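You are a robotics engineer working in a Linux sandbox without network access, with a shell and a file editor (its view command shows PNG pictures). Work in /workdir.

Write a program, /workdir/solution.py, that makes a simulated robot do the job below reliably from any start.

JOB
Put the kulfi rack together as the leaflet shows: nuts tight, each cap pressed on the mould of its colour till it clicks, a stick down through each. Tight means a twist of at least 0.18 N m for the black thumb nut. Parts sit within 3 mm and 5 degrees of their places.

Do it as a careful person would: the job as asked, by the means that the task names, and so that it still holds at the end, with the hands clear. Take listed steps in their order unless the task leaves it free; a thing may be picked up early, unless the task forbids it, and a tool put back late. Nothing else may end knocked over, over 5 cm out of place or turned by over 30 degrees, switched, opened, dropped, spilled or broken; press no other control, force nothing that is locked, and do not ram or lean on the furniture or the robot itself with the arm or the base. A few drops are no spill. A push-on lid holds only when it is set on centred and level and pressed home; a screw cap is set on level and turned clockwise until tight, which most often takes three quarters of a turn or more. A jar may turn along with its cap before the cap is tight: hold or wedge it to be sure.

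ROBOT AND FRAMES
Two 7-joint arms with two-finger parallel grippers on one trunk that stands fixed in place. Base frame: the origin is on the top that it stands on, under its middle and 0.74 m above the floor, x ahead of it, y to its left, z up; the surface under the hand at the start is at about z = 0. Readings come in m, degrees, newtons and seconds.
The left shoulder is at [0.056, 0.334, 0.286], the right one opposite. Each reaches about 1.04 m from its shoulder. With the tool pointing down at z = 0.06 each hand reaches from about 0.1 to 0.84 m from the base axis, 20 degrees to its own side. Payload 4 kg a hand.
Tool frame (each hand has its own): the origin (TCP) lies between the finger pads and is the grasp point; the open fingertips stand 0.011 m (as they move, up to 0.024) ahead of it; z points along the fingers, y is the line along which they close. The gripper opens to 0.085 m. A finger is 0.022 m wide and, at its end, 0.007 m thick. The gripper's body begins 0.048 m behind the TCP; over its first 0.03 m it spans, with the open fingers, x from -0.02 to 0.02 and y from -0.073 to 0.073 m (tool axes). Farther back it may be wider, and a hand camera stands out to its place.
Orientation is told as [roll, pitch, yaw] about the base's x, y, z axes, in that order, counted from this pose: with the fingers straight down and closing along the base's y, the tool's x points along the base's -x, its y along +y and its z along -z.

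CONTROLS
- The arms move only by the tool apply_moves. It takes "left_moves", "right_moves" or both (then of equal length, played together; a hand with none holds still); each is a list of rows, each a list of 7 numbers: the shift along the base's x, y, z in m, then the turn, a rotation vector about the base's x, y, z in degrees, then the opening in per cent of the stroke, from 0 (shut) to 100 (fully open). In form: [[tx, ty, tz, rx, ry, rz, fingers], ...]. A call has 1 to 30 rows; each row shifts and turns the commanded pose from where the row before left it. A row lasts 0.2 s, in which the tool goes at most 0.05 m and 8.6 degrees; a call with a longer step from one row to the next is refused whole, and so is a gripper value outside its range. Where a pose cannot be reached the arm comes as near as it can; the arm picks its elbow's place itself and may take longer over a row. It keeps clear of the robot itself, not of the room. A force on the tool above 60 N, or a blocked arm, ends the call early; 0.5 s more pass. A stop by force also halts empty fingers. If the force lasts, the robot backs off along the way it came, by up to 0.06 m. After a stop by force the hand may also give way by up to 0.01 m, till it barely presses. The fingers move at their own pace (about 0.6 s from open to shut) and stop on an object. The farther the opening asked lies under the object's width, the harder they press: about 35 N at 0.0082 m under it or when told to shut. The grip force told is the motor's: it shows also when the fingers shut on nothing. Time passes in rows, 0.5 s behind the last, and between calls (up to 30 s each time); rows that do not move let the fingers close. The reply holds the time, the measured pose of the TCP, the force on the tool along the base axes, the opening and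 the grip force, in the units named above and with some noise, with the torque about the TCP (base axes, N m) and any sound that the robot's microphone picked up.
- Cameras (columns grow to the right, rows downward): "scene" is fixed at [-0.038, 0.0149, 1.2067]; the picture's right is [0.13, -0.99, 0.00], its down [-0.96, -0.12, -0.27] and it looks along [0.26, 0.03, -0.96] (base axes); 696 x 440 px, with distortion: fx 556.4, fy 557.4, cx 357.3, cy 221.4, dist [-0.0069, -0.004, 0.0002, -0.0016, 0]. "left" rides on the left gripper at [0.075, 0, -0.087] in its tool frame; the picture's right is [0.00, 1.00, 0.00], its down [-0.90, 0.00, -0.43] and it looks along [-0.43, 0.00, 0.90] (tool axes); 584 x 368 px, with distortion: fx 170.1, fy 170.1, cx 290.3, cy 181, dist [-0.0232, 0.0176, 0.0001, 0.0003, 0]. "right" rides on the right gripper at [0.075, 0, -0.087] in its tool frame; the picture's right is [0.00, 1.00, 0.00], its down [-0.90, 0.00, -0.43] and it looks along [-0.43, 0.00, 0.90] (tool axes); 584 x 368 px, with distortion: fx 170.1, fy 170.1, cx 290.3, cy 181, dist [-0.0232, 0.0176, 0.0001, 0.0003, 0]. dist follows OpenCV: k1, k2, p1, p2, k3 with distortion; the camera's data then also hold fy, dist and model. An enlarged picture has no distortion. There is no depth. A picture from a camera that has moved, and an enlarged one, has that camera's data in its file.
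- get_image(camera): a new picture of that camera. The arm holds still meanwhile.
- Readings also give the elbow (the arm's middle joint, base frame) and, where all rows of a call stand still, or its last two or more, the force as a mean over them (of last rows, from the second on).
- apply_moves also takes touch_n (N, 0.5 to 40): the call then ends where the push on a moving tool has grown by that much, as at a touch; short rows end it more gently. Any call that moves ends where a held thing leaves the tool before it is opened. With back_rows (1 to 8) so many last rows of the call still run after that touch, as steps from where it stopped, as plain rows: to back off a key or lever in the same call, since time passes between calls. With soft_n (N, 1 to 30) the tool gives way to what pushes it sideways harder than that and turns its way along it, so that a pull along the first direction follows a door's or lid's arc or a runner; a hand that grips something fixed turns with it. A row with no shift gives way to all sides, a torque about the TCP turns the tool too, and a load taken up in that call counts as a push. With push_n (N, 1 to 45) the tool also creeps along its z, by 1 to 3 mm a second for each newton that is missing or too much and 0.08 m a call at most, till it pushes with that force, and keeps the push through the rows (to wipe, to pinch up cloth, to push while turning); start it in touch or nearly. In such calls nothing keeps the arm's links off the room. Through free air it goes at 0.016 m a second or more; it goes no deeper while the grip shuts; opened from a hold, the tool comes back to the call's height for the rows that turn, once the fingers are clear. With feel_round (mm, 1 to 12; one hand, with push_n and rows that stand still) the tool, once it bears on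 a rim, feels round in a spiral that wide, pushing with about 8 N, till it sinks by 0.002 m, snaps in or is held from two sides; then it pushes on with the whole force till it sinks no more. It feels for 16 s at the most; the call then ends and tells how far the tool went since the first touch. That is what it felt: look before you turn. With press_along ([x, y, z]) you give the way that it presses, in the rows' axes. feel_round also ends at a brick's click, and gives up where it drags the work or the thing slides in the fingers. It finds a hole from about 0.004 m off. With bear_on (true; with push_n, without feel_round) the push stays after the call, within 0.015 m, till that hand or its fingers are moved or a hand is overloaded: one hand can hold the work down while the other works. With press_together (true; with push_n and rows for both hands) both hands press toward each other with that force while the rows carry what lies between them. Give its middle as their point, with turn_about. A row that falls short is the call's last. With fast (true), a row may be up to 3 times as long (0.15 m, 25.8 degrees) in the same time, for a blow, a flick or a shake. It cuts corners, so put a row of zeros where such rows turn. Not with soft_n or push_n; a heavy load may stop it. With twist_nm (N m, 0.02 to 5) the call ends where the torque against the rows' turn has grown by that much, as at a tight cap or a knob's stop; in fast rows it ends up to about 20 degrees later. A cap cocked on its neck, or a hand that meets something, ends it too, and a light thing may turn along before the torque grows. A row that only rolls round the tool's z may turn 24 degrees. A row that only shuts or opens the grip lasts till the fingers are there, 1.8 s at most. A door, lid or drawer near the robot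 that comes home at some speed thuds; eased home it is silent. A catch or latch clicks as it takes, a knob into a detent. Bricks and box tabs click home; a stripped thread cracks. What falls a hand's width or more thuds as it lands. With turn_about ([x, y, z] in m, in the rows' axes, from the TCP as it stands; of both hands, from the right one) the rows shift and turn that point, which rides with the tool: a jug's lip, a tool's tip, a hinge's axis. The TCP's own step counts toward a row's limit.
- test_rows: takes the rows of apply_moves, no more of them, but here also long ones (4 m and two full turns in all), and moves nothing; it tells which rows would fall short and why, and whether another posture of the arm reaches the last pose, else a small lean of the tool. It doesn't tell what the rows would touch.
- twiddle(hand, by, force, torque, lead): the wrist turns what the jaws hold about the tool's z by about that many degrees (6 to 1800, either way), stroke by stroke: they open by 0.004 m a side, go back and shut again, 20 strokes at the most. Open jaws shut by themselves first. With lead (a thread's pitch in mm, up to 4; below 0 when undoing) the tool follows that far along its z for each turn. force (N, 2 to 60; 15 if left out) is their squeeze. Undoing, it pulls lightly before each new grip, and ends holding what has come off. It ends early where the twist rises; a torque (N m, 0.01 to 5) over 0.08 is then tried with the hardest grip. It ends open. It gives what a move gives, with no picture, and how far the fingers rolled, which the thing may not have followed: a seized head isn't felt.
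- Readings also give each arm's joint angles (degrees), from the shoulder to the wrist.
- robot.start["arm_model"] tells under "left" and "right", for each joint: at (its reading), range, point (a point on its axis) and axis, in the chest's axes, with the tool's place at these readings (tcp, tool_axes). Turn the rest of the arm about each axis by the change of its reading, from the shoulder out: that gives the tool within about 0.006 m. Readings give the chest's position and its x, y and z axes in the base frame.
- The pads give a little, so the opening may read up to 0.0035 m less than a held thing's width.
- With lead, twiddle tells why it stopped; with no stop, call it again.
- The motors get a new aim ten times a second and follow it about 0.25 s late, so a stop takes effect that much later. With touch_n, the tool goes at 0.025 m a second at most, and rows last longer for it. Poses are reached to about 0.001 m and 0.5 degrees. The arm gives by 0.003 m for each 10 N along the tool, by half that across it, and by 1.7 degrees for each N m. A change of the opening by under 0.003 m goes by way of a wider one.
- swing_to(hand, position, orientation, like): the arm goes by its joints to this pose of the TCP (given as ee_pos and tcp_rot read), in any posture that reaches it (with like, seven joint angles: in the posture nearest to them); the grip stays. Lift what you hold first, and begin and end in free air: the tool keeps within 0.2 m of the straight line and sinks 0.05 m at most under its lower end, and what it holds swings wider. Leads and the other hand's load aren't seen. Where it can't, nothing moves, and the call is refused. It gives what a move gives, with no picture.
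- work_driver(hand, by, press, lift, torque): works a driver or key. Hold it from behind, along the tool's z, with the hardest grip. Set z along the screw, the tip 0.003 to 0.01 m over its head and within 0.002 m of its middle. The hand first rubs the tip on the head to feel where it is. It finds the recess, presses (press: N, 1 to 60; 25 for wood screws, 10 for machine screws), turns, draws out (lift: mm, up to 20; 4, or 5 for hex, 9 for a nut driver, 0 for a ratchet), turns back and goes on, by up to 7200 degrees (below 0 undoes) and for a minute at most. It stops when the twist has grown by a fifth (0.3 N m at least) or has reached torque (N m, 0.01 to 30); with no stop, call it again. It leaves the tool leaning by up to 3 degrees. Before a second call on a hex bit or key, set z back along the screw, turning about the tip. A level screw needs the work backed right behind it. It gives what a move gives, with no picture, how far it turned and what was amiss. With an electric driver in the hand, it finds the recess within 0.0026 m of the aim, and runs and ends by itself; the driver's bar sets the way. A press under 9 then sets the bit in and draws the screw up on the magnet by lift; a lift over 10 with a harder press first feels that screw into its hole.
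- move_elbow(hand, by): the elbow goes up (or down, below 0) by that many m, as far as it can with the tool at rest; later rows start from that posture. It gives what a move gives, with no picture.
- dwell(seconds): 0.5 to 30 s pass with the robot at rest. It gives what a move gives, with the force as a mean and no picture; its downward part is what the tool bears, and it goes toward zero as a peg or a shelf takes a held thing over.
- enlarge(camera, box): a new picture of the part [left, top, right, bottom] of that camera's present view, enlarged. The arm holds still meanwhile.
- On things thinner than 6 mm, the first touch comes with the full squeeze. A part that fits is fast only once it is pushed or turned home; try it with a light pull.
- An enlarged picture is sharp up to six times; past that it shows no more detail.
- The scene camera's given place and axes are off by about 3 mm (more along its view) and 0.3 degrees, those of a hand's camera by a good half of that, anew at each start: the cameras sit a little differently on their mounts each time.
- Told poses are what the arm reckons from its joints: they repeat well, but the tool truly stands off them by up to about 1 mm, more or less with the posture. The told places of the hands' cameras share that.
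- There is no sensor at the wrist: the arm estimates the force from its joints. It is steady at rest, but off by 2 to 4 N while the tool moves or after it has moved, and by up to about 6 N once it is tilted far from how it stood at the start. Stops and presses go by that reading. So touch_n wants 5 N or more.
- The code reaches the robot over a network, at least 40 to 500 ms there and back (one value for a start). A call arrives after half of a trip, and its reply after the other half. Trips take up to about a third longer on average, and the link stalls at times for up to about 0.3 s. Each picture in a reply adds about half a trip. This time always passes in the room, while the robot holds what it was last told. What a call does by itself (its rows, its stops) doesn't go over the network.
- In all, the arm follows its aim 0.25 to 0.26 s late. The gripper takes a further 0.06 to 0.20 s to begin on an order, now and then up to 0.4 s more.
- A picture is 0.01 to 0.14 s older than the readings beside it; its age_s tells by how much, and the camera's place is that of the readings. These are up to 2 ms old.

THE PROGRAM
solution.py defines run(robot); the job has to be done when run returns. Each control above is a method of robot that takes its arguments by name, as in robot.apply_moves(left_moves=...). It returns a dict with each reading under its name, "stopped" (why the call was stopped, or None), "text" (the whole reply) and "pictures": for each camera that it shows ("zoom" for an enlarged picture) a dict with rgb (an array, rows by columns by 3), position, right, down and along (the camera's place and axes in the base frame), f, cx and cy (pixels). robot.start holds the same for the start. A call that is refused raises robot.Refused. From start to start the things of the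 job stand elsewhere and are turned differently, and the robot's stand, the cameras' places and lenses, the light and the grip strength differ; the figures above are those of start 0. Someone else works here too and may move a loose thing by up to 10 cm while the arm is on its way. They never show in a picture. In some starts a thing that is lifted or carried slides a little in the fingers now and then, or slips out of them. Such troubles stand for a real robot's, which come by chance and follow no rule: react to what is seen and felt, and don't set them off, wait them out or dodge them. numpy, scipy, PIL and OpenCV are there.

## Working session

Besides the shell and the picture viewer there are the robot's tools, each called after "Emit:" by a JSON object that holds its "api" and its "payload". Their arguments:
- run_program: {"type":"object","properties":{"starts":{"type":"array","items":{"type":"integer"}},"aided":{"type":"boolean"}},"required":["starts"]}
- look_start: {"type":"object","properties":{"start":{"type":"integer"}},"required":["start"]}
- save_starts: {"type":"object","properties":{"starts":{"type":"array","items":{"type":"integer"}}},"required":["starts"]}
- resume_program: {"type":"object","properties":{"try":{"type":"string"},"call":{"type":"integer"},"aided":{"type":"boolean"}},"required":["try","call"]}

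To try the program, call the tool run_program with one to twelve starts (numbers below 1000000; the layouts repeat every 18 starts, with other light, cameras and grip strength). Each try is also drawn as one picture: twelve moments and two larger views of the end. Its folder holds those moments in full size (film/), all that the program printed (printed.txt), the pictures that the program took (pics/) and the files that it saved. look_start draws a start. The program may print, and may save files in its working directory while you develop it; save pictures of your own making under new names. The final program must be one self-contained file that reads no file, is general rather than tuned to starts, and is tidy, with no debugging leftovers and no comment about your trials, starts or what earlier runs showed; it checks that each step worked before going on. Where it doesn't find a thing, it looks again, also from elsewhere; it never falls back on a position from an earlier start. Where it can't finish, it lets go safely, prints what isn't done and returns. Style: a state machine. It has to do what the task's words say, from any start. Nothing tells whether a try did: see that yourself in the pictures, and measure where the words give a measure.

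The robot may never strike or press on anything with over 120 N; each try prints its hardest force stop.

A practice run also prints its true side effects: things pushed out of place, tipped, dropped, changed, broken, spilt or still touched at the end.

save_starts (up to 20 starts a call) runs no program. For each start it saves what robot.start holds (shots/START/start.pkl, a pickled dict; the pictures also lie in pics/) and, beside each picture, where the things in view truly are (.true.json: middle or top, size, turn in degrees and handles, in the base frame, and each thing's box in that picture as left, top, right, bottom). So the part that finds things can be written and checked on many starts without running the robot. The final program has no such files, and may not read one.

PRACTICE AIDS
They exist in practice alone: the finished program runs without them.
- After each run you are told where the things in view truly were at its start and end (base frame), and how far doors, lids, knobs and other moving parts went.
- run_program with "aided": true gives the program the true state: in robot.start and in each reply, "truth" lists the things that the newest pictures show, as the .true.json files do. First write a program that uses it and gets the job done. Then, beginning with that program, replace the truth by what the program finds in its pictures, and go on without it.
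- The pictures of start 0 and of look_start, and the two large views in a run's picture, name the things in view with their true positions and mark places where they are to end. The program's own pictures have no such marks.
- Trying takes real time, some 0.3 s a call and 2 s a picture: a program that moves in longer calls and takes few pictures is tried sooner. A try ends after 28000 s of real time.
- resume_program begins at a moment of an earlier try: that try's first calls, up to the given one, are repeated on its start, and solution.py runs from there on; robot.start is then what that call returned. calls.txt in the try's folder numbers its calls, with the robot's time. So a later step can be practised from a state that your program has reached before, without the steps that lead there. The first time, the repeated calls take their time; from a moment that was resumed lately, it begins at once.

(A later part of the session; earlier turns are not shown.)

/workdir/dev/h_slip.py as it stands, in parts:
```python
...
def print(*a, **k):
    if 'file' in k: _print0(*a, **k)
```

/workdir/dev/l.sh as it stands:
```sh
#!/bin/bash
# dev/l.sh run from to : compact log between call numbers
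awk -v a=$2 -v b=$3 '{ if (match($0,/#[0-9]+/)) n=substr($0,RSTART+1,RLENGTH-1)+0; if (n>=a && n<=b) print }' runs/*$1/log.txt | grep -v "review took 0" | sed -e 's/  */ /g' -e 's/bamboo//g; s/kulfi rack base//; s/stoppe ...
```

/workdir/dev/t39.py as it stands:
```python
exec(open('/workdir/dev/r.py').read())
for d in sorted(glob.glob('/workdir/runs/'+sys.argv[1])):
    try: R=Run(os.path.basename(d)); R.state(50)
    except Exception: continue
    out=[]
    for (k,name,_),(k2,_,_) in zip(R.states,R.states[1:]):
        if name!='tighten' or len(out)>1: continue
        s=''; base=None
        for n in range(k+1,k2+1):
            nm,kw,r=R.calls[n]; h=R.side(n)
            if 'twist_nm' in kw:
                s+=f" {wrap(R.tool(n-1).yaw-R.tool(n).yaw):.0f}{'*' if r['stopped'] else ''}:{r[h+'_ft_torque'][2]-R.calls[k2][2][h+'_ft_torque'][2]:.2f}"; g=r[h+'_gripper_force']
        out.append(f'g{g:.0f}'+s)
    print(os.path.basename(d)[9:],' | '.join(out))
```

View /workdir/dev/g.png

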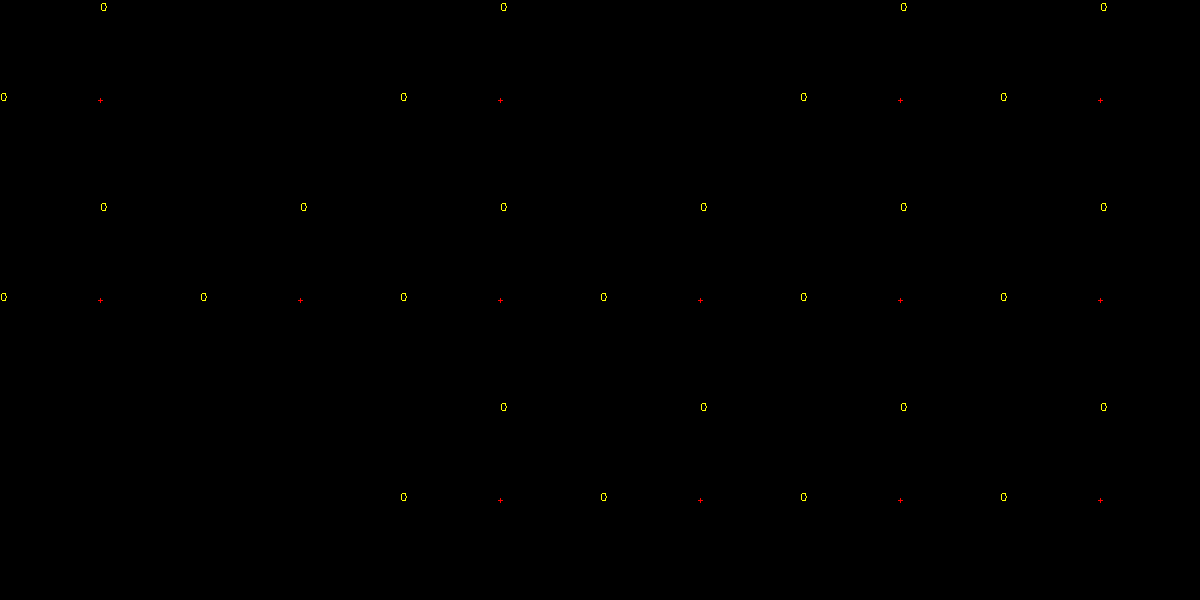

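```bash
cd /workdir; python - <<'EOF'
import cv2,glob,numpy as np
ims=[]
for d in [f'040_start{k}' for k in range(72,84)]+[f'045_start{k}' for k in range(84,90)]:
    im=cv2.imread(sorted(glob.glob(f'runs/{d}/film/*.png'))[-1]); h,w=im.shape[:2]
    ims.append(cv2.resize(im[:int(h*.62),int(w*.42):int(w*.95)],(384,280)))
W=np.vstack([np.hstack((ims+[ims[0]*0]*2)[k:k+4]) for k in range(0,20,4)]); cv2.imwrite('dev/g.png',W); print(im.shape)
EOF
```

```text
(400, 640, 3)
```

View /workdir/dev/g.png

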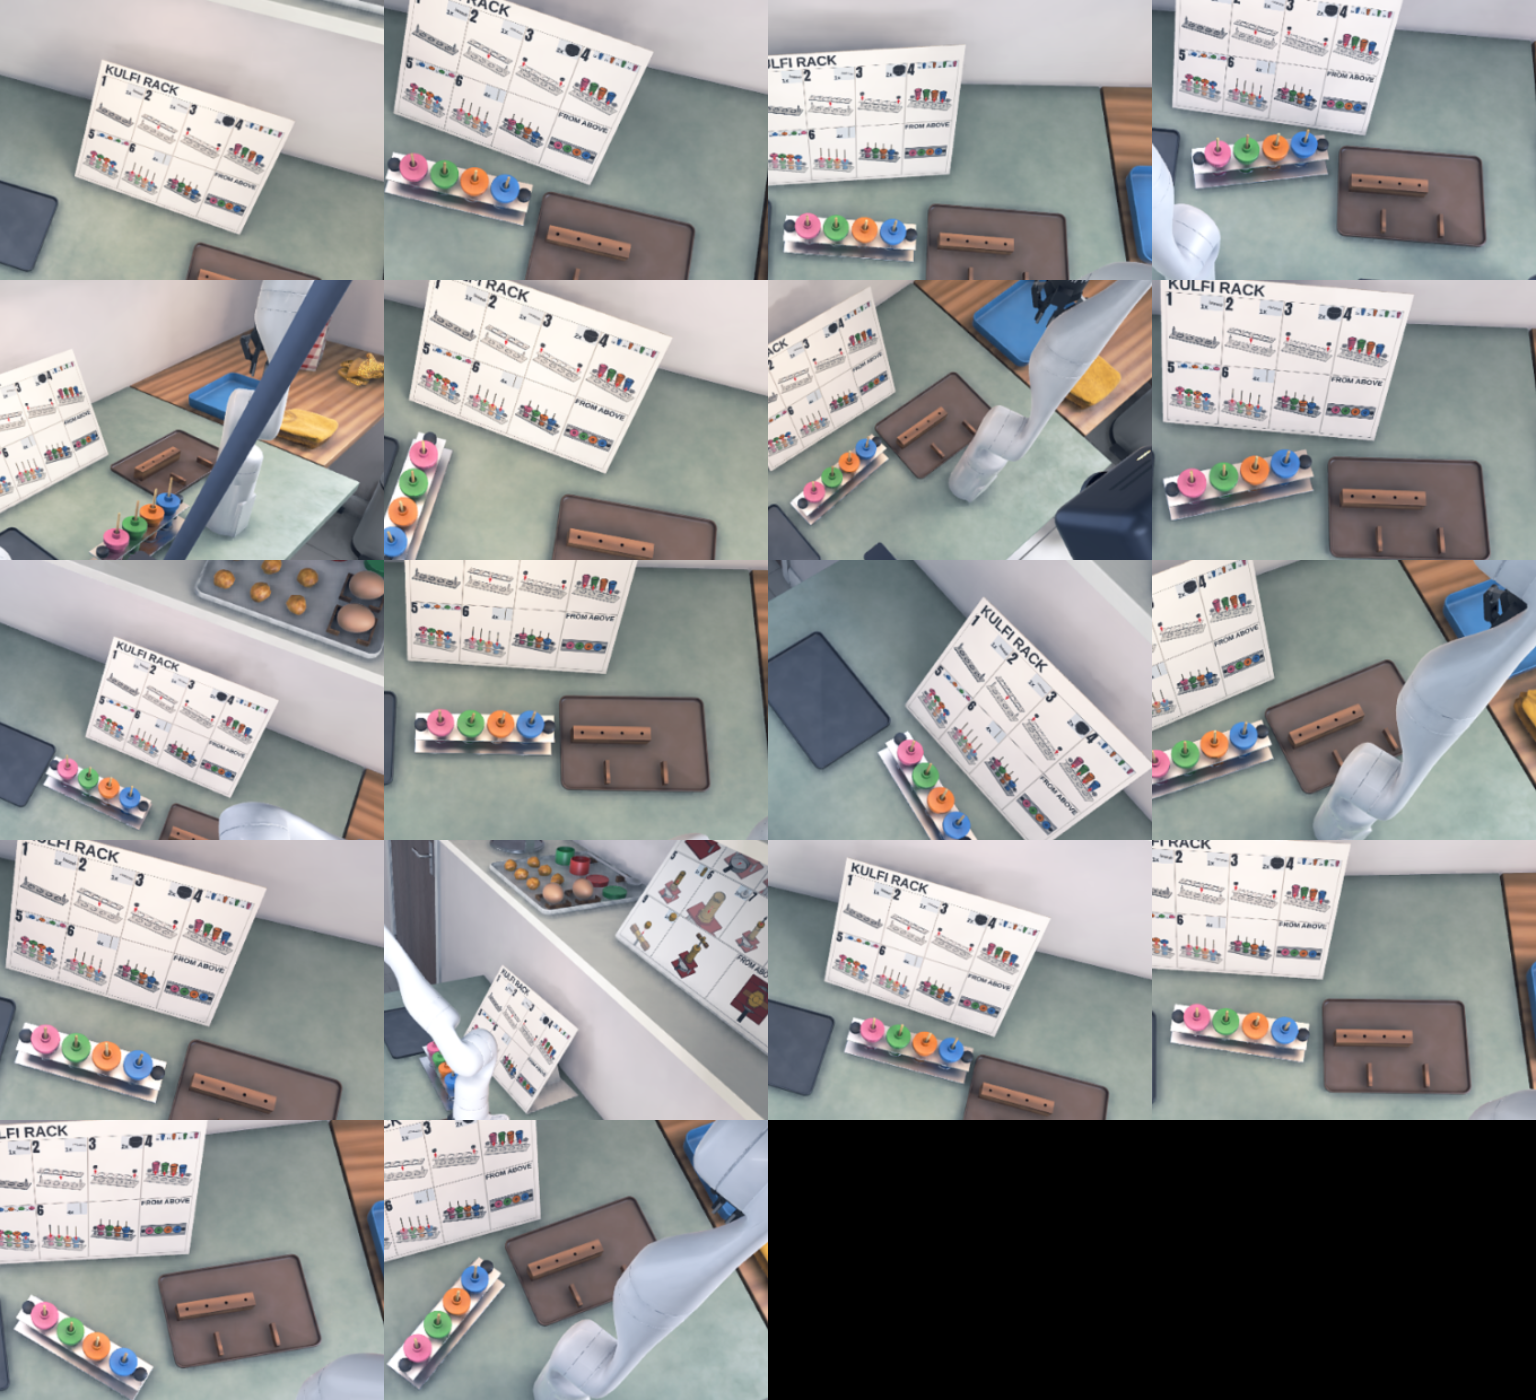

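```bash
cd /workdir; dev/l.sh 045_start84 538 596 165 | grep -v -E "RACK|TRAY" | head -70; echo; grep -E "plan|examine|SETBACK" runs/045_start86/log.txt | cut -c1-200 | sed -n 6,16p; python dev/t39.py 'runs/045*' | tail -26
```

```text
 #539  {'touch_n': 12} -> [ 359.3 -322.4 172.2] yaw -133.0 tilt 179.6 F [-1.1, 1.9, 0.4] w 0.0208 g 0.0 q3 -7.9  stop 
 #540 fit STICK  (8, 8, 1) s 0.76 n 206 d [0.9 1.4 0.1] [ 360.5 -320.4 2.9] yaw -91.8 tilt 1.1 
 #543  {'touch_n': 7} -> [ 358.3 -322.7 116.7] yaw -133.5 tilt 179.8 F [-0.8, 1.7, 1.2] w 0.0208 g 0.0 q3 -7.2  stop 
[879s #545] GRASP stick for the orange cap
[882s #547] CARRY stick for the orange cap
[885s #548] AIM stick for the orange cap
 #550 fit STICK  (0.5, 2.5, 0.5) s 0.73 n 151 d [ 0.5 -0.6 -0. ] [264.1 -58.2 140.3] yaw -141.3 tilt 0.1 
 #553  {'touch_n': 12} -> [353.7 -57.2 249. ] yaw -140.8 tilt 175.4 F [1.3, 1.4, 1.4] w 0.0048 g 28.5 q3 -18.9  stop 
 #554 fit STICK  (0.5, 2.5, 0.5) s 0.64 n 156 d [-0.2 0.3 -0. ] [352.6 -58.6 134.3] yaw -141.0 tilt 0.2 
 #555 fit CAP orange (8, 8, 1) s 0.75 n 229 d [ 0.5 -0.1 0.1] [352.8 -59. 69.7] yaw -91.8 tilt 0.1 
 #555 fit CAP orange (10, 10, 10) s 0.77 n 229 d [ 0.6 -0. 1.5] [352.8 -58.9 71. ] yaw -91.9 tilt 0.3 
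[889s #555] INSERT stick for the orange cap
 #560  {'touch_n': 7} -> [353.6 -57.8 225. ] yaw -140.8 tilt 175.3 F [2.1, 0.6, 0.7] w 0.0048 g 28.0 q3 -18.7  stop STOP
 #561  {'touch_n': 7} -> [353.3 -57.7 213.1] yaw -140.8 tilt 175.3 F [0.0, 1.7, 2.8] w 0.0048 g 28.4 q3 -18.5  stop STOP
 !! SETBACK the stick for the orange cap does not go down into its seat {'left': [-42.4, 16.3, 30.3, 104.5, -9.6, 61.9, 11.0], 'right': [29.1, 22.6, -18.5, 98.0, 7.0
[897s #561] RECOVER stick for the orange cap
 #563 fit STICK  (0.5, 2.5, 0.5) s 0.47 n 167 d [ 0.2 -0.3 0. ] [352.5 -59.3 153.2] yaw -141.0 tilt 0.2 
[898s #564] REDIRECT stick for the orange cap
[898s #564] CARRY stick for the orange cap
[900s #565] AIM stick for the orange cap
 #567 fit STICK  (0.5, 2.5, 0.5) s 0.42 n 164 d [-0.1 0.4 -0. ] [262.6 -56.4 142. ] yaw -168.9 tilt 0.1 
 #570  {'touch_n': 12} -> [353.3 -58.9 254.3] yaw -168.2 tilt 179.0 F [0.0, 3.3, 2.8] w 0.0048 g 28.0 q3 -13.7  stop 
 #571 fit STICK  (0.5, 2.5, 0.5) s 0.52 n 163 d [ 0. -0.3 0. ] [353.5 -60. 134.8] yaw -168.4 tilt 0.4 
 #572 fit CAP orange (8, 8, 1) s 0.75 n 229 d [0.7 0.3 0.1] [353.6 -58.3 69.8] yaw -91.8 tilt 0.0 
 #572 fit CAP orange (10, 10, 10) s 0.76 n 229 d [0.7 0.3 1.3] [353.6 -58.4 71. ] yaw -91.7 tilt 0.4 
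[904s #572] INSERT stick for the orange cap
 #576  {'touch_n': 7} -> [354.1 -57.3 225.3] yaw -168.2 tilt 179.0 F [-1.0, 0.8, 2.9] w 0.0048 g 28.1 q3 -13.5  stop STOP
 #577  {'touch_n': 7} -> [353.8 -57.2 225. ] yaw -168.2 tilt 179.3 F [1.2, 1.4, 3.4] w 0.0048 g 27.4 q3 -13.6  stop STOP
 !! SETBACK the stick for the orange cap does not go down into its seat {'left': [-42.4, 16.3, 30.3, 104.5, -9.6, 61.9, 11.0], 'right': [32.1, 18.6, -13.6, 100.7, 4.
[910s #577] RECOVER stick for the orange cap
 #579 fit STICK  (0.5, 2.5, 0.5) s 0.30 n 188 d [ 0. -0.2 -0. ] [353. -58.9 153.3] yaw -168.4 tilt 0.1 
[911s #580] REDIRECT stick for the orange cap
[911s #580] CARRY stick for the orange cap
[913s #581] AIM stick for the orange cap
 #583 fit STICK  (0.5, 2.5, 0.5) s 0.42 n 187 d [-0.6 0.3 -0. ] [264.2 -54.3 142.1] yaw -113.7 tilt 0.5 
 #586  {'touch_n': 12} -> [353.3 -60. 265.9] yaw -113.4 tilt 174.1 F [0.5, 0.3, 3.0] w 0.0048 g 27.6 q3 -23.0  stop 
 #587 fit STICK  (0.5, 2.5, 0.5) s 0.68 n 173 d [ 0.5 -0.2 -0. ] [354.7 -57.7 134.8] yaw -113.6 tilt 0.3 
 #588 fit CAP orange (8, 8, 1) s 0.73 n 227 d [0.6 0.1 0.1] [353.8 -59.2 69.7] yaw -91.7 tilt 0.0 
 #588 fit CAP orange (10, 10, 10) s 0.75 n 226 d [0.6 0. 1.1] [353.8 -59.3 70.7] yaw -91.6 tilt 0.2 
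[917s #588] INSERT stick for the orange cap
 #590  {'touch_n': 7} -> [350.7 -64.7 224.6] yaw -113.4 tilt 174.5 F [0.5, 1.9, 1.5] w 0.0048 g 28.4 q3 -22.6  stop STOP
 #591  {'touch_n': 7} -> [350.8 -64.4 179.8] yaw -113.4 tilt 174.6 F [1.3, 2.2, 0.5] w 0.0048 g 28.0 q3 -21.7  stop 
 #592  {'touch_n': 7} -> [350.8 -64.4 143.5] yaw -113.4 tilt 174.6 F [-0.6, 1.6, 4.5] w 0.0048 g 27.8 q3 -20.4  stop 
[932s #592] RELEASE stick for the orange cap
[934s #594] VERIFY stick for the orange cap
 #596 fit STICK  (8, 8, 1) s 0.70 n 102 d [ 2. 3.3 -0. ] [355.2 -57.9 11.9] yaw -91.6 tilt 1.6 
[934s #596] CHOOSE stick for the blue cap
 plan 0.3s right cost 0.4 w 0.005 pick [ 355.9 -361.3 118.5] yaw 174.3 tilt 178.5 place [ 351. -117.5 126.2] yaw -143.5 tilt 180.0 spot None
[934s #596] REACH stick for the blue cap

    plan 0.8s right cost 0.9 w 0.0455 pick [141.8 213.7  75.9] yaw -120.7 tilt 180.0 place [ 400.2 -174.4   83.4] yaw -122.1 tilt 179.9 spot None
    plan 1.4s right cost 1.1 w 0.0455 pick [379.6 150.1  79.9] yaw -123.7 tilt 180.0 place [ 400.7 -233.8   82.9] yaw -127.5 tilt 179.9 spot None
    plan 0.9s right cost 0.1 w 0.018000000000000002 pick [285.9 -93.1  38.4] yaw -134.1 tilt 180.0 place [399.6 -60.2 107.7] yaw -140.2 tilt 179.9 spot None
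    plan 2.1s left cost 1.7 w 0.018000000000000002 pick [ 169.  -240.3   38.4] yaw 99.5 tilt 180.0 place [ 400.  -117.9  108.1] yaw 121.5 tilt 179.9 spot None
    plan 0.9s right cost 0.3 w 0.018000000000000002 pick [ 99.3 116.5  38.4] yaw -99.0 tilt 180.0 place [ 400.2 -174.7  107.9] yaw -143.1 tilt 179.9 spot None
  !! SETBACK the right arm was stopped: stopped in row 9 (right hand): the held thing left the tool; the commanded pose is now the measured one {'left': [-72.0, 15.2, -8.0, 103.6, 2.3, 61.2, -1.7], 'r
    #398 examine 4v lead [221.   3.  12.] 12s mid [221.   3.  12.] tilt 180 
    plan 81.0s left cost 10.9 w 0.053 pick [224.2  -0.9  28.7] yaw 123.7 tilt 155.0 place [154.  -57.3  31.1] yaw -180.0 tilt 168.0 spot [152.8 -57.3  24.6] yaw -0.0 tilt 143.0
    #427 examine 4v lead [161. -58.  15.] 14s mid [161. -57.  15.] tilt 145 
    plan 11.1s right cost 20.6 w 0.053 pick [165.8 -57.6  28.4] yaw 175.0 tilt 135.5 place [470.3  52.4  29.5] yaw 135.0 tilt 125.0 spot [474.   48.7  18.6] yaw -45.0 tilt 45.0
    #457 examine 4v lead [480.  43.  26.] 14s mid [475.  46.  12.] tilt 0 
```

```bash
cd /workdir && cat dev/build.sh && dev/build.sh && wc solution.py && diff -r src /tmp/bak/src_044 && OMP_NUM_THREADS=1 python dev/smoke.py 8 2>&1 | tail -20
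```

```text
#!/bin/bash
# dev/build.sh            -> final program
# dev/build.sh dev [hook] -> with the logging wrapper and an optional hook file
cd /workdir
if [ -z "$1" ]; then cat src/*.py > solution.py; else shift; cat src/*.py dev/devmain.py "$@" > solution.py; fi
python -m py_compile solution.py && wc -l solution.py
1995 solution.py
 1995 12178 97560 solution.py
The kulfi rack is put together.
```

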